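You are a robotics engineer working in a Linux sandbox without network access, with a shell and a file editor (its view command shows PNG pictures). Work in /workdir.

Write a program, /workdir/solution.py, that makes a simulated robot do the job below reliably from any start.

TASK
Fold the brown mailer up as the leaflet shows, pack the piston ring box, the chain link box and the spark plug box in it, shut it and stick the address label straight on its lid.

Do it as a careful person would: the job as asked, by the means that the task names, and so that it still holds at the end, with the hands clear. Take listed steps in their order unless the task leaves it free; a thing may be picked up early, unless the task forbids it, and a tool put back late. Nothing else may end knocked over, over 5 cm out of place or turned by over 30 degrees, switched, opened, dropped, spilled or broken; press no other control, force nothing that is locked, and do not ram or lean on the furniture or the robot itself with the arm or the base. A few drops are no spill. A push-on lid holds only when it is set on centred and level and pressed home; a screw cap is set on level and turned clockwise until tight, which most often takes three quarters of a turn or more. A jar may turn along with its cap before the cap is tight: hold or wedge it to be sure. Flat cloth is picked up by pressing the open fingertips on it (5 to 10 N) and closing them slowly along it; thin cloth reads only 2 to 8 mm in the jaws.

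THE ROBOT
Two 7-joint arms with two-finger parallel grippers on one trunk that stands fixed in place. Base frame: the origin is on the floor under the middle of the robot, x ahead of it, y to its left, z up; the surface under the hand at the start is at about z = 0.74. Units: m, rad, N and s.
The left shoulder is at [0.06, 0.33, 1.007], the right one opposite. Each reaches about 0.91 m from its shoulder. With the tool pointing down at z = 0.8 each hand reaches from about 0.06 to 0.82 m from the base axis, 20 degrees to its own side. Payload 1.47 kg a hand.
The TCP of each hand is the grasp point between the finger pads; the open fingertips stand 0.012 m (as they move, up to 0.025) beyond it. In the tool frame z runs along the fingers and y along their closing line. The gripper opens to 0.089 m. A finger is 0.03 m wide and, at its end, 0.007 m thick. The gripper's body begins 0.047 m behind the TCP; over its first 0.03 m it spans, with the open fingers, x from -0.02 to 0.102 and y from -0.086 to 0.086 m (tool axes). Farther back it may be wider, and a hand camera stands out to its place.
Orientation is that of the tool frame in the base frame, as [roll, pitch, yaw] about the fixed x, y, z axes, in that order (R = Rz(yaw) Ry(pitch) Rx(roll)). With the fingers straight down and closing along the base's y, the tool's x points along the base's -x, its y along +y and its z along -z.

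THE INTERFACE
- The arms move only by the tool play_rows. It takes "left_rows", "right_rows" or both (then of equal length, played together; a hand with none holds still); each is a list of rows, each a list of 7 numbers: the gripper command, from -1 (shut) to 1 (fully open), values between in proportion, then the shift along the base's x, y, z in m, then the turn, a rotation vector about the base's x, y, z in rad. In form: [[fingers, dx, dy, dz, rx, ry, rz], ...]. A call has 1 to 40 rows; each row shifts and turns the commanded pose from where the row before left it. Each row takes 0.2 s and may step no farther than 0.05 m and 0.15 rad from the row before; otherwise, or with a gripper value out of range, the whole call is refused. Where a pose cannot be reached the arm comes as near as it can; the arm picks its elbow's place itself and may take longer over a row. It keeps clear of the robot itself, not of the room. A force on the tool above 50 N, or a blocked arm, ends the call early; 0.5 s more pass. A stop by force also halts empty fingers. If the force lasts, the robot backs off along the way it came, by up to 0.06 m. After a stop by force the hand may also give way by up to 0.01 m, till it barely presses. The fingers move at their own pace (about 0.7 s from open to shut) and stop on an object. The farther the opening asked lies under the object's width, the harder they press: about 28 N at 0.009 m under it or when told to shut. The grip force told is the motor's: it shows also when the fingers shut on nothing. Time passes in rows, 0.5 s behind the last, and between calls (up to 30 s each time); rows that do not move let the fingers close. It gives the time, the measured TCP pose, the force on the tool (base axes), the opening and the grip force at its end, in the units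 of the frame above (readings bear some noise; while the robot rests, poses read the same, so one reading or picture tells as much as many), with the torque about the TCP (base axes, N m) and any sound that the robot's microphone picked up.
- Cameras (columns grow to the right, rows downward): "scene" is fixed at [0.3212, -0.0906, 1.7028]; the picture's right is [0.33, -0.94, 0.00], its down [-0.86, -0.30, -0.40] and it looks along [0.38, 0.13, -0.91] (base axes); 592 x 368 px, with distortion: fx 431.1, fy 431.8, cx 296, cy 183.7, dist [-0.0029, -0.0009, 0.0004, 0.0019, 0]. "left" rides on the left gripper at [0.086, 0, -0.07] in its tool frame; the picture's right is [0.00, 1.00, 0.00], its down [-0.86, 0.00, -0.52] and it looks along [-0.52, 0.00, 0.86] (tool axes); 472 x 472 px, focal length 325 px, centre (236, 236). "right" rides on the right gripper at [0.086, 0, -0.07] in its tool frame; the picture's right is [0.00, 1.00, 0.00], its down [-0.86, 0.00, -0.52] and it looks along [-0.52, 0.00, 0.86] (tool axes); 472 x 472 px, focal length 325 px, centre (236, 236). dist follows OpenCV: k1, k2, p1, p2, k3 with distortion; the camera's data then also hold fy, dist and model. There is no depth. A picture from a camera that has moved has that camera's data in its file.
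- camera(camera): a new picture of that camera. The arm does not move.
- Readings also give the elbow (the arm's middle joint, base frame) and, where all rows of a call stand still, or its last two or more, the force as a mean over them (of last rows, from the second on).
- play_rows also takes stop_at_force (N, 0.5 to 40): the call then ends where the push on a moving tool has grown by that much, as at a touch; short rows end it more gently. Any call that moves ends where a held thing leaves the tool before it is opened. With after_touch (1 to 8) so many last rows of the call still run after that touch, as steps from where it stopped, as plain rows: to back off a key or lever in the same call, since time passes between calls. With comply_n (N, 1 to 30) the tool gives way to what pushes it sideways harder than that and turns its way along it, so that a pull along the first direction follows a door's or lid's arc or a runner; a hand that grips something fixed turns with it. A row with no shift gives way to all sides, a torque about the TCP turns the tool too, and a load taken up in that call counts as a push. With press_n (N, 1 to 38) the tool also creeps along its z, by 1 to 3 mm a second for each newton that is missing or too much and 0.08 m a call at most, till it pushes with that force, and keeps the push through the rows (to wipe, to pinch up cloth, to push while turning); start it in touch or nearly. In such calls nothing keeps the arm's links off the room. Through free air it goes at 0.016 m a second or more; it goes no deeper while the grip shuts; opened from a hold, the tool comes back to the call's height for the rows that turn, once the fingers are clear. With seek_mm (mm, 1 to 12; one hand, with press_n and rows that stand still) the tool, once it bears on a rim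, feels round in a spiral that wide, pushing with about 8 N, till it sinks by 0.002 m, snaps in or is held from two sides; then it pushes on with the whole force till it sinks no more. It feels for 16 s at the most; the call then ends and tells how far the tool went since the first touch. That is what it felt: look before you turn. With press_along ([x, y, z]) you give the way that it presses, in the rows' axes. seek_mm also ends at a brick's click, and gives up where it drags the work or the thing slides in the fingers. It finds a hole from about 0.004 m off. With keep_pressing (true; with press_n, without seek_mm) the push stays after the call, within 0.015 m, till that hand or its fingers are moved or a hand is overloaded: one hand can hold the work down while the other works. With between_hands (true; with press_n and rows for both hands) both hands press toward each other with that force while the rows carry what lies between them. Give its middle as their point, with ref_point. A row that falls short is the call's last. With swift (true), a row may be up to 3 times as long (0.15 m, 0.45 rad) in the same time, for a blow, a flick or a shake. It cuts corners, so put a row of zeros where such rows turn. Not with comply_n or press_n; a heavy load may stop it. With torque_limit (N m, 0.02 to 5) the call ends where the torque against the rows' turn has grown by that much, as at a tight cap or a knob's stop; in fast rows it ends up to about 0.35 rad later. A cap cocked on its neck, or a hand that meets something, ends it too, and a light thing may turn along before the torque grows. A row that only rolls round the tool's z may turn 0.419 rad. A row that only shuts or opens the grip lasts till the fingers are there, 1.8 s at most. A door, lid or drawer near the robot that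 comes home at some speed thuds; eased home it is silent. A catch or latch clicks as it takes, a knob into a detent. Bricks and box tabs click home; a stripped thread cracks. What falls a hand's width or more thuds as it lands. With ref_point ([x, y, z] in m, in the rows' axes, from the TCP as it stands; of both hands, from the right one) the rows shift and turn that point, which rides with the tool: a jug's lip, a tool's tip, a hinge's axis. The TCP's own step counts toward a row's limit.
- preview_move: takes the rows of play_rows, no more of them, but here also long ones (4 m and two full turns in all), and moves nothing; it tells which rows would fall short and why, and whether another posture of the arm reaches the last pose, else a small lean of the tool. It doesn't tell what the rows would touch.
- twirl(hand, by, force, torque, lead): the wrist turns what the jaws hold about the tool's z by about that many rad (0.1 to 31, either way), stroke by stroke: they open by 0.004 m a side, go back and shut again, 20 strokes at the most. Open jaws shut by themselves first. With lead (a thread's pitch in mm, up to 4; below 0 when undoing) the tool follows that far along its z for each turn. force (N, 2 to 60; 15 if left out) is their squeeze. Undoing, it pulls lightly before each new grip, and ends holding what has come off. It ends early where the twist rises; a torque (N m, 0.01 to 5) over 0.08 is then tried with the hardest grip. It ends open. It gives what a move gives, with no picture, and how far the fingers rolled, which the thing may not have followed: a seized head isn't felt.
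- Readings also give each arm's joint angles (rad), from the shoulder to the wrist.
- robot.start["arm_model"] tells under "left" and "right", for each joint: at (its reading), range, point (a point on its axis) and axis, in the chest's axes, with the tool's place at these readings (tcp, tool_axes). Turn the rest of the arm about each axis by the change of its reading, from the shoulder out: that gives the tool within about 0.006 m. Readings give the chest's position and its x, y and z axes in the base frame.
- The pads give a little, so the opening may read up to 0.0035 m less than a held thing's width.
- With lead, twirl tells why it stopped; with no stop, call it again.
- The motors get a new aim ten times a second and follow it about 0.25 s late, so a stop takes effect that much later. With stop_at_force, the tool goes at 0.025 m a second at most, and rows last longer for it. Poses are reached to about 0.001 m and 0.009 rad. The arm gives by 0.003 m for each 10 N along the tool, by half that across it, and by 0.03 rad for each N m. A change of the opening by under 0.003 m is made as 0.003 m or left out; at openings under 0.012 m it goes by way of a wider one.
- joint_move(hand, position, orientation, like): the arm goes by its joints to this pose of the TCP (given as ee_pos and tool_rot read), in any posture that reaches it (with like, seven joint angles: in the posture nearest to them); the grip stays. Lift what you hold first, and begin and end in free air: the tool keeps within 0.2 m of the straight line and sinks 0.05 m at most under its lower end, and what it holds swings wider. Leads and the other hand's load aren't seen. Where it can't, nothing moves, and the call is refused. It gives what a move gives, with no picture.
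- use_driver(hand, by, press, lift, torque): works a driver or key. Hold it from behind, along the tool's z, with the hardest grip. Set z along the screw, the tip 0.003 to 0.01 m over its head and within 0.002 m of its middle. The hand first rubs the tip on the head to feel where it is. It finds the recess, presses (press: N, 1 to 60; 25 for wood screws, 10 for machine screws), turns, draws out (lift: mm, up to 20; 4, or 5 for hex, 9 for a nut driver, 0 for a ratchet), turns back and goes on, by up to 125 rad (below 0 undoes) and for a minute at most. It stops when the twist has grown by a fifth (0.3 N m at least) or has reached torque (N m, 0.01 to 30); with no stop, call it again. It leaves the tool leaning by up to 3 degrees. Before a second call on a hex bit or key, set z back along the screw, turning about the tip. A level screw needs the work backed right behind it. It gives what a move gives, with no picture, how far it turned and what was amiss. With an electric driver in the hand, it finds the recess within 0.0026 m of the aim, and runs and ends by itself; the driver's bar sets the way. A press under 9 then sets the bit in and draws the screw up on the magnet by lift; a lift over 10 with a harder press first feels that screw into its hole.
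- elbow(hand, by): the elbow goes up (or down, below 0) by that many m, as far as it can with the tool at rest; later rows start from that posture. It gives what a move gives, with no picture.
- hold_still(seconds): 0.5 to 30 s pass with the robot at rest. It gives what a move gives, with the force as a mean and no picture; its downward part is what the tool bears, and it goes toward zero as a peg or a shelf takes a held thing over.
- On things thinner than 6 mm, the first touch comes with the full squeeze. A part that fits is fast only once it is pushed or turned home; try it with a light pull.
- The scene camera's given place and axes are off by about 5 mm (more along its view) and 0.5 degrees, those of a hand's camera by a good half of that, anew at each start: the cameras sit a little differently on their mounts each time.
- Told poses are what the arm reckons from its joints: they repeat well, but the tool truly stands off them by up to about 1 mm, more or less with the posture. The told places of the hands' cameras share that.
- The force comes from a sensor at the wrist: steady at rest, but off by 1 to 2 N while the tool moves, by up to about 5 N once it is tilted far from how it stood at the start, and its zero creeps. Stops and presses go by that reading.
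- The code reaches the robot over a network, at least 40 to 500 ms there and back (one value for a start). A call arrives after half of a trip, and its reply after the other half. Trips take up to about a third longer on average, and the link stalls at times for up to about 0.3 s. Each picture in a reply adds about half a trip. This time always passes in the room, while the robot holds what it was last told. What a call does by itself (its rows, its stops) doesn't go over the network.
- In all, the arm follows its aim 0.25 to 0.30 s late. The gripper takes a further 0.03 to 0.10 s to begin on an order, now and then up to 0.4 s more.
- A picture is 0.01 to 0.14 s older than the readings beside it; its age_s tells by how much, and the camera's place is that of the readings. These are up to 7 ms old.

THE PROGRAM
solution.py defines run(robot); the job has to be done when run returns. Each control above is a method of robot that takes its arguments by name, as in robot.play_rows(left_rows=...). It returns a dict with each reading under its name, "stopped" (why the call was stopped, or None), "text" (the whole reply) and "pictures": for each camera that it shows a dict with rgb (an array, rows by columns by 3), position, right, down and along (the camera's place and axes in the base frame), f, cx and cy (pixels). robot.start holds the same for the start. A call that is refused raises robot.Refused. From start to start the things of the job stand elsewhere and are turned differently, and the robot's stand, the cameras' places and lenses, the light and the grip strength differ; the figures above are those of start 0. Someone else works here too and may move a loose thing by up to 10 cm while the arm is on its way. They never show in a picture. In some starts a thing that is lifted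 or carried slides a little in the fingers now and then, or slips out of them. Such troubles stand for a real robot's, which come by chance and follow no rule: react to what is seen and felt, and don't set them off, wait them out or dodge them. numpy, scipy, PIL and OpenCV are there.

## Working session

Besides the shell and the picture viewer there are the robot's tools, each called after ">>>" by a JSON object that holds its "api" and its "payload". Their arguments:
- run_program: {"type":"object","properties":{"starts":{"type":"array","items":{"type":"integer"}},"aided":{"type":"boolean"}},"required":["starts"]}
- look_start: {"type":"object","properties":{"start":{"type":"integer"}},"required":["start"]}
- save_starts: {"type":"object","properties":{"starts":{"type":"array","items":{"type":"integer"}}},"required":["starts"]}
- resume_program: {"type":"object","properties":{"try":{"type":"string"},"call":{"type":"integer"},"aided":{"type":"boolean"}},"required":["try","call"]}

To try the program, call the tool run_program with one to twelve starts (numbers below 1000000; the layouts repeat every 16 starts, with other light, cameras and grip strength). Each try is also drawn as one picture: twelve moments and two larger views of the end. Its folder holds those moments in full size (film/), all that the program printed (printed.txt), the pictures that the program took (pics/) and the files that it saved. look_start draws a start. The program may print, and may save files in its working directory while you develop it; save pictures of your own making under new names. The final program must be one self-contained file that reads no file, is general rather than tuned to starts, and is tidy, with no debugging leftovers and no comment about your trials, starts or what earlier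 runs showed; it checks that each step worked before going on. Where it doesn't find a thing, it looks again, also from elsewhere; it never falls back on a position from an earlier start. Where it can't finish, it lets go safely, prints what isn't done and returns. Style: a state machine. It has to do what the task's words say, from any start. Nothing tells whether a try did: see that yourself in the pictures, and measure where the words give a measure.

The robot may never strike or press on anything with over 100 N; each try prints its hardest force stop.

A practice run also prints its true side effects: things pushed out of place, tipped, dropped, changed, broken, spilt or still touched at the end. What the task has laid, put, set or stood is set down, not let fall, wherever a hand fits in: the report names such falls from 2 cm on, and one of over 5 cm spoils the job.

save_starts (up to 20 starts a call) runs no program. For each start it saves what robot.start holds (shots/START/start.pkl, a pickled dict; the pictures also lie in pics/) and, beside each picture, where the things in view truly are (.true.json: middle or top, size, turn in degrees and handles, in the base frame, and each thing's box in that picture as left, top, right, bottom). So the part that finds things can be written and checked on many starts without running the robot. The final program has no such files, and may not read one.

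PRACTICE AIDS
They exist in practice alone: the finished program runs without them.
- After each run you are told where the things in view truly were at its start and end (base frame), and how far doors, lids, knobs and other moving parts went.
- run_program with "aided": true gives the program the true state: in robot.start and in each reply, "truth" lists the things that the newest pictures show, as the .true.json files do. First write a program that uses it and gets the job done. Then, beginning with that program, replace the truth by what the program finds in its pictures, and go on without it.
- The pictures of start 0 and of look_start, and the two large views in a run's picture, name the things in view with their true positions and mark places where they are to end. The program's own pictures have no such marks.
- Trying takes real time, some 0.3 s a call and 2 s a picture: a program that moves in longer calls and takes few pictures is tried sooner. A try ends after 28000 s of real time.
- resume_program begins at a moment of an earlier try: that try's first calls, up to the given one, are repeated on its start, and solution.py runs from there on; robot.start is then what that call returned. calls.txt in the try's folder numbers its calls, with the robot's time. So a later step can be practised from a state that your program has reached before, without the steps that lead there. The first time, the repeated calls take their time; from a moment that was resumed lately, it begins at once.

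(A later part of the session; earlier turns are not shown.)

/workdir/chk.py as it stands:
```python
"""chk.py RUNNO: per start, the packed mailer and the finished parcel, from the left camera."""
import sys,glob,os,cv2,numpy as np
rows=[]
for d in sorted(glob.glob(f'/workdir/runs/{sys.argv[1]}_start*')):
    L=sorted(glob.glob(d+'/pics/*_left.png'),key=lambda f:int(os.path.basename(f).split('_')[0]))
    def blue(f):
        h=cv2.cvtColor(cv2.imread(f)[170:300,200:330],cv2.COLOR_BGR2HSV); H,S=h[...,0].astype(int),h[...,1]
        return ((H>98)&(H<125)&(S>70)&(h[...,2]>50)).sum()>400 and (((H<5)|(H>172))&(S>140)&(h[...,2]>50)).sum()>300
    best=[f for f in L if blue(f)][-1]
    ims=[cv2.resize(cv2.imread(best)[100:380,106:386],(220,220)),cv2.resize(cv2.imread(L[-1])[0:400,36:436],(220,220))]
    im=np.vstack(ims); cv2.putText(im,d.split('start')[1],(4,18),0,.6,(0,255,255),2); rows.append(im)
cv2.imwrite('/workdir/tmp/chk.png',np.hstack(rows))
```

View /workdir/tmp/chk.png

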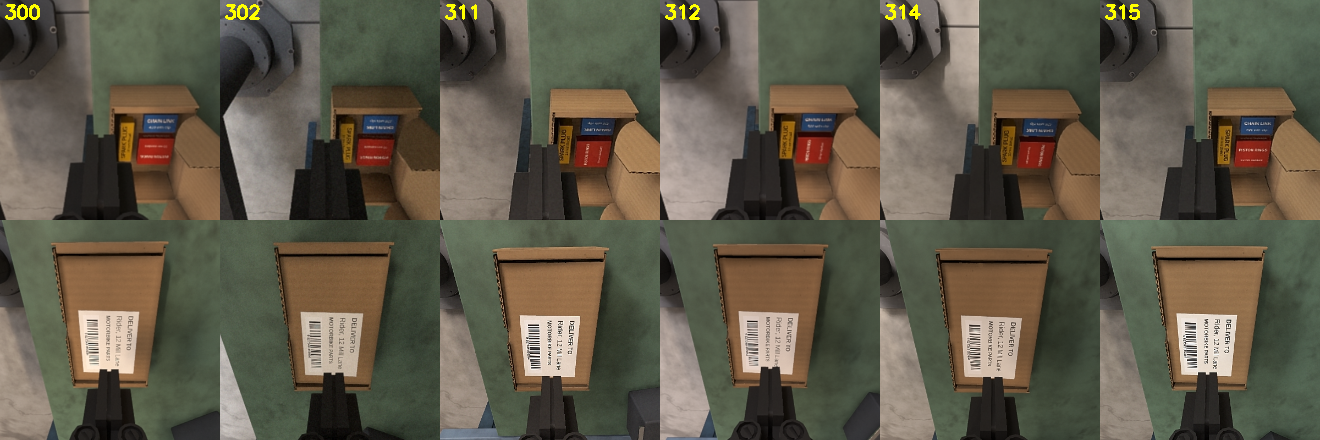

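>>> {"api": "run_program", "payload": {"starts": [304,305,306,307,309,310]}}

```text
start 304: the program ran to its end; ended at 1615 s after 713 calls; force stops 1, the hardest at 50 N; side effects: none; picture: runs/132_start304/film.png
truly, at the start (base frame, m): brown mailer middle [0.573, 0.088, 0.741], turned -115.0 degrees; piston ring box middle [0.814, 0.246, 0.748], turned -128.0 degrees; brown mailer inside top [0.576, 0.086, 0.743], turned -115.0 degrees; chain link box middle [0.562, 0.331, 0.748], turned 168.0 degrees; spark plug box middle [0.79, 0.338, 0.75], turned 3.0 degrees; address label middle [0.71, -0.266, 0.815], turned -100.0 degrees; new cylinder barrel middle [0.54, 0.478, 0.778], turned -90.0 degrees; brown mailer left front ear middle [0.543, 0.224, 0.741], turned to -0.0 degrees (shut 90.0, open 0.0); brown mailer left wall top middle [0.639, 0.23, 0.741], turned to 0.0 degrees (shut 90.0, open 0.0); brown mailer left inner wall middle [0.653, 0.261, 0.741], turned to 0.0 degrees (shut 90.0, open 0.0); brown mailer left outer wall middle [0.624, 0.199, 0.741], turned to -0.0 degrees (shut 90.0, open 0.0); brown mailer front wall middle [0.495, 0.123, 0.741], turned to 0.0 degrees (shut 90.0, open 0.0); new cylinder head middle [0.667, 0.478, 0.766], turned -90.0 degrees; brown mailer right inner wall middle [0.492, -0.086, 0.741], turned to 0.0 degrees (shut 90.0, open 0.0); brown mailer right wall top middle [0.506, -0.055, 0.741], turned to 0.0 degrees (shut 90.0, open 0.0); brown mailer right front ear middle [0.45, 0.022, 0.741], turned to -0.0 degrees (shut 90.0, open 0.0)
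truly, at the end (base frame, m): brown mailer middle [0.522, 0.004, 0.741], turned -90.0 degrees; address label middle [0.52, -0.016, 0.804], turned -90.0 degrees; brown mailer right wall top middle [0.523, -0.084, 0.805], turned to 76.1 degrees (shut 90.0, open 0.0); brown mailer left wall top middle [0.522, 0.091, 0.805], turned to 78.3 degrees (shut 90.0, open 0.0); brown mailer right lid wing middle [0.524, -0.074, 0.779], turned to 94.9 degrees (shut 90.0, open 0.0); brown mailer left lid wing middle [0.523, 0.081, 0.779], turned to 95.1 degrees (shut 90.0, open 0.0); brown mailer right outer wall middle [0.523, -0.087, 0.773], turned to 89.7 degrees (shut 90.0, open 0.0); brown mailer left outer wall middle [0.522, 0.095, 0.773], turned to 89.7 degrees (shut 90.0, open 0.0); brown mailer right inner wall middle [0.523, -0.08, 0.775], turned to 103.0 degrees (shut 90.0, open 0.0); brown mailer left inner wall middle [0.522, 0.088, 0.775], turned to 101.0 degrees (shut 90.0, open 0.0); brown mailer lid middle [0.523, 0.004, 0.802], turned to 91.5 degrees (shut 90.0, open 0.0); brown mailer back wall middle [0.576, 0.004, 0.773], turned to 91.0 degrees (shut 90.0, open 0.0); brown mailer front wall middle [0.468, 0.003, 0.773], turned to 89.3 degrees (shut 90.0, open 0.0); brown mailer tuck flap middle [0.471, 0.003, 0.772], turned to 88.1 degrees (shut 90.0, open 0.0); label feeder middle [0.758, -0.274, 0.777], turned -100.0 degrees; new cylinder barrel middle [0.54, 0.478, 0.778], turned -90.0 degrees
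truly, parts that move: brown mailer left front ear turns from 90 (shut) to 0 (open) degrees: -0 at the start, -35.9 to 150.9 on the way, 89.5 at the end; brown mailer left wall top turns from 90 (shut) to 0 (open) degrees: 0 at the start, -0.3 to 82.7 on the way, 78.3 at the end; brown mailer left inner wall turns from 90 (shut) to 0 (open) degrees: 0 at the start, 0 to 154.5 on the way, 101 at the end; brown mailer left outer wall turns from 90 (shut) to 0 (open) degrees: -0 at the start, -0 to 90.5 on the way, 89.7 at the end; brown mailer front wall turns from 90 (shut) to 0 (open) degrees: 0 at the start, -3 to 148.9 on the way, 89.3 at the end; brown mailer right inner wall turns from 90 (shut) to 0 (open) degrees: 0 at the start, 0 to 154.5 on the way, 103 at the end; brown mailer right wall top turns from 90 (shut) to 0 (open) degrees: 0 at the start, -0.6 to 81 on the way, 76.1 at the end; brown mailer right front ear turns from 90 (shut) to 0 (open) degrees: -0 at the start, -35.9 to 151.4 on the way, 89.5 at the end
lock_side: the tabs have not clicked into the slots

start 305: the program ran to its end; ended at 1395 s after 642 calls; force stops 1, the hardest at 50 N; side effects: none; picture: runs/132_start305/film.png
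truly, at the start (base frame, m): brown mailer middle [0.454, -0.142, 0.741], turned -81.0 degrees; piston ring box middle [0.708, 0.054, 0.748], turned 110.0 degrees; brown mailer inside top [0.458, -0.141, 0.743], turned -81.0 degrees; chain link box middle [0.571, 0.142, 0.748], turned -66.0 degrees; spark plug box middle [0.624, 0.244, 0.75], turned -107.0 degrees; address label middle [0.594, -0.346, 0.815], turned -84.0 degrees; brown mailer left inner wall middle [0.425, 0.048, 0.741], turned to 0.0 degrees (shut 90.0, open 0.0); new cylinder barrel middle [0.44, 0.378, 0.778], turned -90.0 degrees; brown mailer left wall top middle [0.43, 0.014, 0.741], turned to 0.0 degrees (shut 90.0, open 0.0); brown mailer right front ear middle [0.387, -0.264, 0.741], turned to -0.0 degrees (shut 90.0, open 0.0); brown mailer right outer wall middle [0.472, -0.263, 0.741], turned to -0.0 degrees (shut 90.0, open 0.0); brown mailer left outer wall middle [0.435, -0.021, 0.741], turned to -0.0 degrees (shut 90.0, open 0.0); brown mailer front wall middle [0.37, -0.155, 0.741], turned to 0.0 degrees (shut 90.0, open 0.0); brown mailer right wall top middle [0.478, -0.297, 0.741], turned to 0.0 degrees (shut 90.0, open 0.0); brown mailer left back ear middle [0.52, -0.019, 0.741], turned to 0.0 degrees (shut 90.0, open 0.0); brown mailer right inner wall middle [0.483, -0.331, 0.741], turned to 0.0 degrees (shut 90.0, open 0.0)
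truly, at the end (base frame, m): brown mailer middle [0.525, 0.007, 0.741], turned -89.0 degrees; address label middle [0.522, -0.012, 0.804], turned -90.0 degrees; brown mailer right wall top middle [0.526, -0.08, 0.805], turned to 81.4 degrees (shut 90.0, open 0.0); brown mailer left wall top middle [0.524, 0.095, 0.805], turned to 79.7 degrees (shut 90.0, open 0.0); brown mailer right lid wing middle [0.527, -0.07, 0.779], turned to 95.7 degrees (shut 90.0, open 0.0); brown mailer left lid wing middle [0.526, 0.085, 0.779], turned to 95.6 degrees (shut 90.0, open 0.0); brown mailer right outer wall middle [0.526, -0.084, 0.773], turned to 89.6 degrees (shut 90.0, open 0.0); brown mailer left outer wall middle [0.524, 0.098, 0.773], turned to 89.6 degrees (shut 90.0, open 0.0); brown mailer right inner wall middle [0.526, -0.076, 0.775], turned to 97.9 degrees (shut 90.0, open 0.0); brown mailer left inner wall middle [0.524, 0.091, 0.775], turned to 99.5 degrees (shut 90.0, open 0.0); brown mailer lid middle [0.525, 0.007, 0.802], turned to 91.5 degrees (shut 90.0, open 0.0); brown mailer back wall middle [0.578, 0.008, 0.773], turned to 91.0 degrees (shut 90.0, open 0.0); brown mailer front wall middle [0.471, 0.007, 0.773], turned to 89.4 degrees (shut 90.0, open 0.0); brown mailer tuck flap middle [0.474, 0.007, 0.772], turned to 88.1 degrees (shut 90.0, open 0.0); label feeder middle [0.64, -0.342, 0.777], turned -84.0 degrees; new cylinder barrel middle [0.44, 0.378, 0.778], turned -90.0 degrees
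truly, parts that move: brown mailer left inner wall turns from 90 (shut) to 0 (open) degrees: 0 at the start, 0 to 154.6 on the way, 99.5 at the end; brown mailer left wall top turns from 90 (shut) to 0 (open) degrees: 0 at the start, -0.1 to 84 on the way, 79.7 at the end; brown mailer right front ear turns from 90 (shut) to 0 (open) degrees: -0 at the start, -37 to 152.7 on the way, 89.5 at the end; brown mailer right outer wall turns from 90 (shut) to 0 (open) degrees: -0 at the start, -0.1 to 90.5 on the way, 89.6 at the end; brown mailer left outer wall turns from 90 (shut) to 0 (open) degrees: -0 at the start, -0.1 to 90.5 on the way, 89.6 at the end; brown mailer front wall turns from 90 (shut) to 0 (open) degrees: 0 at the start, 0 to 149.1 on the way, 89.4 at the end; brown mailer right wall top turns from 90 (shut) to 0 (open) degrees: 0 at the start, -0.2 to 85 on the way, 81.4 at the end; brown mailer left back ear turns from 90 (shut) to 0 (open) degrees: 0 at the start, -52.7 to 154.8 on the way, 89.5 at the end

start 306: the program ran to its end; ended at 1529 s after 642 calls; force stops 1, the hardest at 50 N; side effects: none; picture: runs/132_start306/film.png
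truly, at the start (base frame, m): brown mailer middle [0.335, -0.14, 0.741], turned -88.0 degrees; piston ring box middle [0.631, -0.004, 0.748], turned 128.0 degrees; brown mailer inside top [0.339, -0.14, 0.743], turned -88.0 degrees; chain link box middle [0.602, 0.131, 0.748], turned 57.0 degrees; spark plug box middle [0.347, 0.247, 0.75], turned 26.0 degrees; address label middle [0.588, -0.335, 0.815], turned -90.0 degrees; label feeder middle [0.636, -0.335, 0.777], turned -90.0 degrees; brown mailer right lid wing middle [0.507, -0.238, 0.741], turned to 0.0 degrees (shut 90.0, open 0.0); brown mailer right back ear middle [0.422, -0.249, 0.741], turned to 0.0 degrees (shut 90.0, open 0.0); brown mailer tuck flap middle [0.584, -0.133, 0.741], turned to -0.0 degrees (shut 90.0, open 0.0); brown mailer lid middle [0.504, -0.135, 0.741], turned to -0.0 degrees (shut 90.0, open 0.0); brown mailer right inner wall middle [0.34, -0.332, 0.741], turned to 0.0 degrees (shut 90.0, open 0.0); brown mailer right wall top middle [0.339, -0.298, 0.741], turned to 0.0 degrees (shut 90.0, open 0.0); brown mailer right outer wall middle [0.338, -0.263, 0.741], turned to -0.0 degrees (shut 90.0, open 0.0); brown mailer back wall middle [0.42, -0.138, 0.741], turned to -0.0 degrees (shut 90.0, open 0.0); brown mailer left inner wall middle [0.329, 0.051, 0.741], turned to 0.0 degrees (shut 90.0, open 0.0)
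truly, at the end (base frame, m): brown mailer middle [0.526, -0.01, 0.741], turned -90.0 degrees; address label middle [0.523, -0.03, 0.804], turned -91.0 degrees; brown mailer left wall top middle [0.526, 0.078, 0.805], turned to 82.6 degrees (shut 90.0, open 0.0); brown mailer right wall top middle [0.526, -0.097, 0.805], turned to 81.8 degrees (shut 90.0, open 0.0); brown mailer left lid wing middle [0.527, 0.068, 0.779], turned to 95.0 degrees (shut 90.0, open 0.0); brown mailer left outer wall middle [0.526, 0.081, 0.773], turned to 89.6 degrees (shut 90.0, open 0.0); brown mailer right lid wing middle [0.528, -0.087, 0.779], turned to 95.0 degrees (shut 90.0, open 0.0); brown mailer right outer wall middle [0.526, -0.101, 0.773], turned to 89.6 degrees (shut 90.0, open 0.0); brown mailer left inner wall middle [0.526, 0.074, 0.774], turned to 96.7 degrees (shut 90.0, open 0.0); brown mailer right inner wall middle [0.526, -0.093, 0.775], turned to 97.5 degrees (shut 90.0, open 0.0); brown mailer lid middle [0.527, -0.01, 0.802], turned to 91.5 degrees (shut 90.0, open 0.0); label feeder middle [0.636, -0.335, 0.777], turned -90.0 degrees; brown mailer back wall middle [0.58, -0.009, 0.773], turned to 91.0 degrees (shut 90.0, open 0.0); brown mailer front wall middle [0.472, -0.01, 0.773], turned to 89.4 degrees (shut 90.0, open 0.0); brown mailer tuck flap middle [0.475, -0.01, 0.772], turned to 88.1 degrees (shut 90.0, open 0.0); new cylinder head middle [0.467, 0.378, 0.766], turned -90.0 degrees
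truly, parts that move: brown mailer right lid wing turns from 90 (shut) to 0 (open) degrees: 0 at the start, -1.1 to 161.1 on the way, 95 at the end; brown mailer right back ear turns from 90 (shut) to 0 (open) degrees: 0 at the start, -59.1 to 150.3 on the way, 89.5 at the end; brown mailer tuck flap turns from 90 (shut) to 0 (open) degrees: -0 at the start, -0 to 106.6 on the way, 88.1 at the end; brown mailer lid turns from 90 (shut) to 0 (open) degrees: -0 at the start, -65.9 to 91.5 on the way, 91.5 at the end; brown mailer right inner wall turns from 90 (shut) to 0 (open) degrees: 0 at the start, 0 to 154.7 on the way, 97.5 at the end; brown mailer right wall top turns from 90 (shut) to 0 (open) degrees: 0 at the start, -0.2 to 85.2 on the way, 81.8 at the end; brown mailer right outer wall turns from 90 (shut) to 0 (open) degrees: -0 at the start, -0 to 90.5 on the way, 89.6 at the end; brown mailer back wall turns from 90 (shut) to 0 (open) degrees: -0 at the start, -0 to 155.3 on the way, 91 at the end

start 307: the program ran to its end; ended at 1380 s after 665 calls; force stops 0; side effects: none; picture: runs/132_start307/film.png
truly, at the start (base frame, m): brown mailer middle [0.561, -0.011, 0.741], turned 15.0 degrees; piston ring box middle [0.674, 0.319, 0.748], turned 99.0 degrees; brown mailer inside top [0.56, -0.007, 0.743], turned 15.0 degrees; chain link box middle [0.487, 0.364, 0.748], turned 101.0 degrees; spark plug box middle [0.594, 0.394, 0.75], turned 179.0 degrees; address label middle [0.636, -0.201, 0.815], turned -124.0 degrees; brown mailer left front ear middle [0.474, -0.121, 0.741], turned to -0.0 degrees (shut 90.0, open 0.0); brown mailer left wall top middle [0.409, -0.051, 0.741], turned to -0.0 degrees (shut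 90.0, open 0.0); brown mailer left outer wall middle [0.442, -0.042, 0.741], turned to -0.0 degrees (shut 90.0, open 0.0); brown mailer left inner wall middle [0.375, -0.059, 0.741], turned to 0.0 degrees (shut 90.0, open 0.0); brown mailer front wall middle [0.582, -0.094, 0.741], turned to 0.0 degrees (shut 90.0, open 0.0); brown mailer left back ear middle [0.432, 0.042, 0.741], turned to 0.0 degrees (shut 90.0, open 0.0); label feeder middle [0.676, -0.228, 0.777], turned -124.0 degrees; brown mailer back wall middle [0.539, 0.072, 0.741], turned to -0.0 degrees (shut 90.0, open 0.0); brown mailer tuck flap middle [0.498, 0.23, 0.741], turned to -0.0 degrees (shut 90.0, open 0.0); brown mailer left lid wing middle [0.419, 0.127, 0.741], turned to 0.0 degrees (shut 90.0, open 0.0)
truly, at the end (base frame, m): brown mailer middle [0.524, -0.002, 0.741], turned -90.0 degrees; address label middle [0.52, -0.021, 0.804], turned -91.0 degrees; brown mailer right wall top middle [0.524, -0.09, 0.805], turned to 80.2 degrees (shut 90.0, open 0.0); brown mailer left wall top middle [0.524, 0.086, 0.805], turned to 81.0 degrees (shut 90.0, open 0.0); brown mailer right lid wing middle [0.526, -0.079, 0.779], turned to 96.3 degrees (shut 90.0, open 0.0); brown mailer right outer wall middle [0.524, -0.093, 0.773], turned to 89.6 degrees (shut 90.0, open 0.0); brown mailer left lid wing middle [0.526, 0.076, 0.779], turned to 94.4 degrees (shut 90.0, open 0.0); brown mailer right inner wall middle [0.524, -0.086, 0.775], turned to 99.0 degrees (shut 90.0, open 0.0); brown mailer left outer wall middle [0.524, 0.089, 0.773], turned to 89.6 degrees (shut 90.0, open 0.0); brown mailer left inner wall middle [0.524, 0.082, 0.775], turned to 98.3 degrees (shut 90.0, open 0.0);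 brown mailer lid middle [0.525, -0.002, 0.802], turned to 91.5 degrees (shut 90.0, open 0.0); label feeder middle [0.675, -0.227, 0.777], turned -124.0 degrees; brown mailer back wall middle [0.578, -0.002, 0.773], turned to 91.0 degrees (shut 90.0, open 0.0); brown mailer front wall middle [0.47, -0.002, 0.773], turned to 89.3 degrees (shut 90.0, open 0.0); brown mailer tuck flap middle [0.473, -0.002, 0.772], turned to 88.1 degrees (shut 90.0, open 0.0); new cylinder barrel middle [0.44, 0.528, 0.778], turned -90.0 degrees
truly, parts that move: brown mailer left front ear turns from 90 (shut) to 0 (open) degrees: -0 at the start, -38.1 to 152.9 on the way, 89.5 at the end; brown mailer left wall top turns from 90 (shut) to 0 (open) degrees: -0 at the start, -0.3 to 83.5 on the way, 81 at the end; brown mailer left outer wall turns from 90 (shut) to 0 (open) degrees: -0 at the start, -0 to 90.5 on the way, 89.6 at the end; brown mailer left inner wall turns from 90 (shut) to 0 (open) degrees: 0 at the start, 0 to 154.6 on the way, 98.3 at the end; brown mailer front wall turns from 90 (shut) to 0 (open) degrees: 0 at the start, -1.8 to 149.4 on the way, 89.3 at the end; brown mailer left back ear turns from 90 (shut) to 0 (open) degrees: 0 at the start, -53.2 to 154.6 on the way, 89.5 at the end; brown mailer back wall turns from 90 (shut) to 0 (open) degrees: -0 at the start, -0.1 to 153.6 on the way, 91 at the end; brown mailer tuck flap turns from 90 (shut) to 0 (open) degrees: -0 at the start, -0 to 106.7 on the way, 88.1 at the end

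start 309: the program ran to its end; ended at 1419 s after 663 calls; force stops 0; side effects: none; picture: runs/132_start309/film.png
truly, at the start (base frame, m): brown mailer middle [0.454, -0.033, 0.741], turned -110.0 degrees; piston ring box middle [0.74, 0.177, 0.748], turned -54.0 degrees; brown mailer inside top [0.458, -0.034, 0.743], turned -110.0 degrees; chain link box middle [0.598, 0.235, 0.748], turned -109.0 degrees; spark plug box middle [0.447, 0.219, 0.75], turned -153.0 degrees; address label middle [0.577, -0.332, 0.815], turned -113.0 degrees; new cylinder barrel middle [0.44, 0.428, 0.778], turned -90.0 degrees; brown mailer left inner wall middle [0.519, 0.147, 0.741], turned to 0.0 degrees (shut 90.0, open 0.0); brown mailer left wall top middle [0.507, 0.115, 0.741], turned to 0.0 degrees (shut 90.0, open 0.0); new cylinder head middle [0.567, 0.428, 0.766], turned -90.0 degrees; brown mailer left front ear middle [0.413, 0.1, 0.741], turned to -0.0 degrees (shut 90.0, open 0.0); brown mailer left outer wall middle [0.496, 0.082, 0.741], turned to -0.0 degrees (shut 90.0, open 0.0); brown mailer right wall top middle [0.401, -0.181, 0.741], turned to 0.0 degrees (shut 90.0, open 0.0); brown mailer right outer wall middle [0.413, -0.148, 0.741], turned to -0.0 degrees (shut 90.0, open 0.0); brown mailer right inner wall middle [0.39, -0.213, 0.741], turned to 0.0 degrees (shut 90.0, open 0.0); brown mailer right back ear middle [0.496, -0.166, 0.741], turned to 0.0 degrees (shut 90.0, open 0.0)
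truly, at the end (base frame, m): brown mailer middle [0.525, 0.006, 0.741], turned -89.0 degrees; address label middle [0.523, -0.014, 0.804], turned -90.0 degrees; brown mailer right wall top middle [0.526, -0.082, 0.805], turned to 79.8 degrees (shut 90.0, open 0.0); brown mailer left wall top middle [0.524, 0.093, 0.805], turned to 80.5 degrees (shut 90.0, open 0.0); brown mailer right lid wing middle [0.527, -0.072, 0.779], turned to 94.6 degrees (shut 90.0, open 0.0); brown mailer left lid wing middle [0.526, 0.083, 0.779], turned to 94.5 degrees (shut 90.0, open 0.0); brown mailer right outer wall middle [0.526, -0.085, 0.773], turned to 89.6 degrees (shut 90.0, open 0.0); brown mailer left outer wall middle [0.524, 0.097, 0.773], turned to 89.6 degrees (shut 90.0, open 0.0); brown mailer right inner wall middle [0.526, -0.078, 0.775], turned to 99.4 degrees (shut 90.0, open 0.0); brown mailer left inner wall middle [0.524, 0.09, 0.775], turned to 98.8 degrees (shut 90.0, open 0.0); brown mailer lid middle [0.526, 0.006, 0.802], turned to 91.5 degrees (shut 90.0, open 0.0); brown mailer back wall middle [0.579, 0.006, 0.773], turned to 91.0 degrees (shut 90.0, open 0.0); brown mailer front wall middle [0.471, 0.005, 0.773], turned to 89.4 degrees (shut 90.0, open 0.0); brown mailer tuck flap middle [0.474, 0.005, 0.772], turned to 88.1 degrees (shut 90.0, open 0.0); label feeder middle [0.621, -0.351, 0.777], turned -113.0 degrees; new cylinder barrel middle [0.44, 0.428, 0.778], turned -90.0 degrees
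truly, parts that move: brown mailer left inner wall turns from 90 (shut) to 0 (open) degrees: 0 at the start, 0 to 154.6 on the way, 98.8 at the end; brown mailer left wall top turns from 90 (shut) to 0 (open) degrees: 0 at the start, -0.8 to 82.6 on the way, 80.5 at the end; brown mailer left front ear turns from 90 (shut) to 0 (open) degrees: -0 at the start, -32.3 to 155 on the way, 89.5 at the end; brown mailer left outer wall turns from 90 (shut) to 0 (open) degrees: -0 at the start, -0.1 to 90.5 on the way, 89.6 at the end; brown mailer right wall top turns from 90 (shut) to 0 (open) degrees: 0 at the start, -0.2 to 84.6 on the way, 79.8 at the end; brown mailer right outer wall turns from 90 (shut) to 0 (open) degrees: -0 at the start, -0.1 to 90.6 on the way, 89.6 at the end; brown mailer right inner wall turns from 90 (shut) to 0 (open) degrees: 0 at the start, 0 to 154.4 on the way, 99.4 at the end; brown mailer right back ear turns from 90 (shut) to 0 (open) degrees: 0 at the start, -60.5 to 151.5 on the way, 89.5 at the end
lock_side: the side wall is not between the jaws

start 310: the program ran to its end; ended at 1647 s after 688 calls; force stops 0; side effects: none; picture: runs/132_start310/film.png
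truly, at the start (base frame, m): brown mailer middle [0.583, -0.064, 0.741], turned -56.0 degrees; piston ring box middle [0.78, 0.231, 0.748], turned 53.0 degrees; brown mailer inside top [0.586, -0.062, 0.743], turned -56.0 degrees; chain link box middle [0.65, 0.247, 0.748], turned 176.0 degrees; spark plug box middle [0.55, 0.238, 0.75], turned -31.0 degrees; address label middle [0.746, -0.373, 0.815], turned -63.0 degrees; brown mailer front wall middle [0.512, -0.111, 0.741], turned to 0.0 degrees (shut 90.0, open 0.0); new camshaft middle [0.53, 0.576, 0.768], turned -90.0 degrees; brown mailer right front ear middle [0.575, -0.203, 0.741], turned to -0.0 degrees (shut 90.0, open 0.0); brown mailer left front ear middle [0.451, -0.018, 0.741], turned to -0.0 degrees (shut 90.0, open 0.0); dowel block middle [0.53, 0.657, 0.749], turned -90.0 degrees; new cylinder barrel middle [0.54, 0.428, 0.778], turned -90.0 degrees; brown mailer right outer wall middle [0.651, -0.165, 0.741], turned to -0.0 degrees (shut 90.0, open 0.0); brown mailer left outer wall middle [0.515, 0.038, 0.741], turned to -0.0 degrees (shut 90.0, open 0.0); brown mailer right wall top middle [0.671, -0.194, 0.741], turned to 0.0 degrees (shut 90.0, open 0.0); brown mailer left wall top middle [0.495, 0.067, 0.741], turned to 0.0 degrees (shut 90.0, open 0.0)
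truly, at the end (base frame, m): brown mailer middle [0.516, -0.006, 0.741], turned -89.0 degrees; address label middle [0.513, -0.025, 0.804], turned -90.0 degrees; brown mailer right wall top middle [0.517, -0.094, 0.805], turned to 77.6 degrees (shut 90.0, open 0.0); brown mailer left wall top middle [0.515, 0.082, 0.805], turned to 79.3 degrees (shut 90.0, open 0.0); brown mailer right lid wing middle [0.518, -0.083, 0.779], turned to 95.8 degrees (shut 90.0, open 0.0); brown mailer left lid wing middle [0.517, 0.072, 0.779], turned to 93.7 degrees (shut 90.0, open 0.0); brown mailer right outer wall middle [0.517, -0.097, 0.773], turned to 89.7 degrees (shut 90.0, open 0.0); brown mailer left outer wall middle [0.515, 0.085, 0.773], turned to 89.7 degrees (shut 90.0, open 0.0); brown mailer right inner wall middle [0.517, -0.09, 0.775], turned to 101.6 degrees (shut 90.0, open 0.0); brown mailer left inner wall middle [0.515, 0.078, 0.775], turned to 99.9 degrees (shut 90.0, open 0.0); brown mailer lid middle [0.517, -0.006, 0.802], turned to 91.5 degrees (shut 90.0, open 0.0); brown mailer back wall middle [0.57, -0.005, 0.773], turned to 91.0 degrees (shut 90.0, open 0.0); brown mailer front wall middle [0.462, -0.006, 0.773], turned to 89.4 degrees (shut 90.0, open 0.0); brown mailer tuck flap middle [0.465, -0.006, 0.772], turned to 88.1 degrees (shut 90.0, open 0.0); new cylinder barrel middle [0.54, 0.428, 0.778], turned -90.0 degrees; new cylinder head middle [0.667, 0.428, 0.766], turned -90.0 degrees
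truly, parts that move: brown mailer front wall turns from 90 (shut) to 0 (open) degrees: 0 at the start, -3.6 to 147.7 on the way, 89.4 at the end; brown mailer right front ear turns from 90 (shut) to 0 (open) degrees: -0 at the start, -30.8 to 150.7 on the way, 89.5 at the end; brown mailer left front ear turns from 90 (shut) to 0 (open) degrees: -0 at the start, -30.8 to 152.5 on the way, 89.5 at the end; brown mailer right outer wall turns from 90 (shut) to 0 (open) degrees: -0 at the start, -0.1 to 90.5 on the way, 89.7 at the end; brown mailer left outer wall turns from 90 (shut) to 0 (open) degrees: -0 at the start, -0.1 to 90.5 on the way, 89.7 at the end; brown mailer right wall top turns from 90 (shut) to 0 (open) degrees: 0 at the start, -0.2 to 83.6 on the way, 77.6 at the end; brown mailer left wall top turns from 90 (shut) to 0 (open) degrees: 0 at the start, -0.1 to 81.7 on the way, 79.3 at the end; brown mailer back wall turns from 90 (shut) to 0 (open) degrees: -0 at the start, -0 to 154.4 on the way, 91 at the end
lock_side: the side wall is not between the jaws
```

```bash
cd /workdir && python3 chk.py 132; cmp solution.py final_v6.py && cmp solution.py runs/132_start304/solution.py && echo same
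```

```text
same
```

View /workdir/tmp/chk.png

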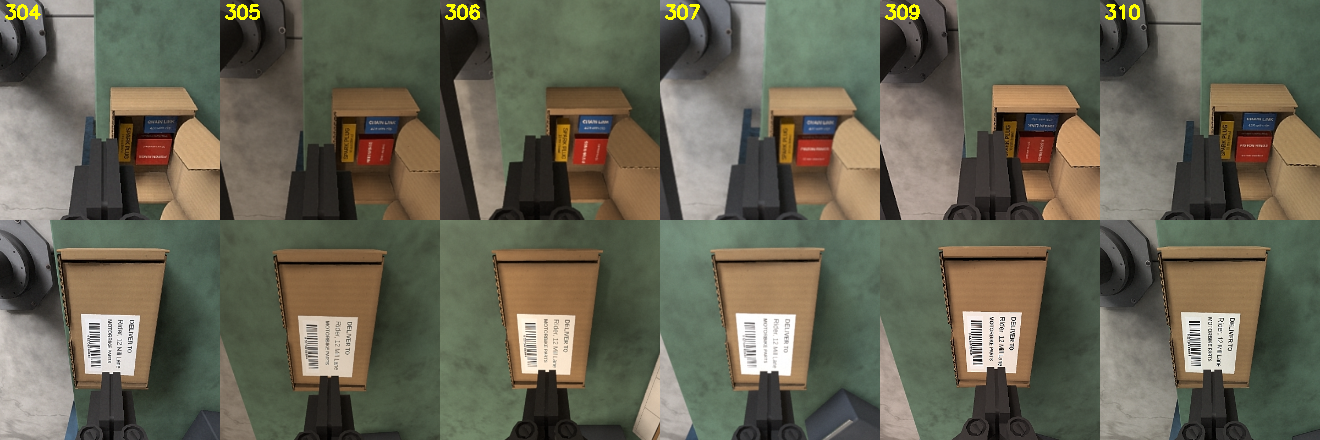

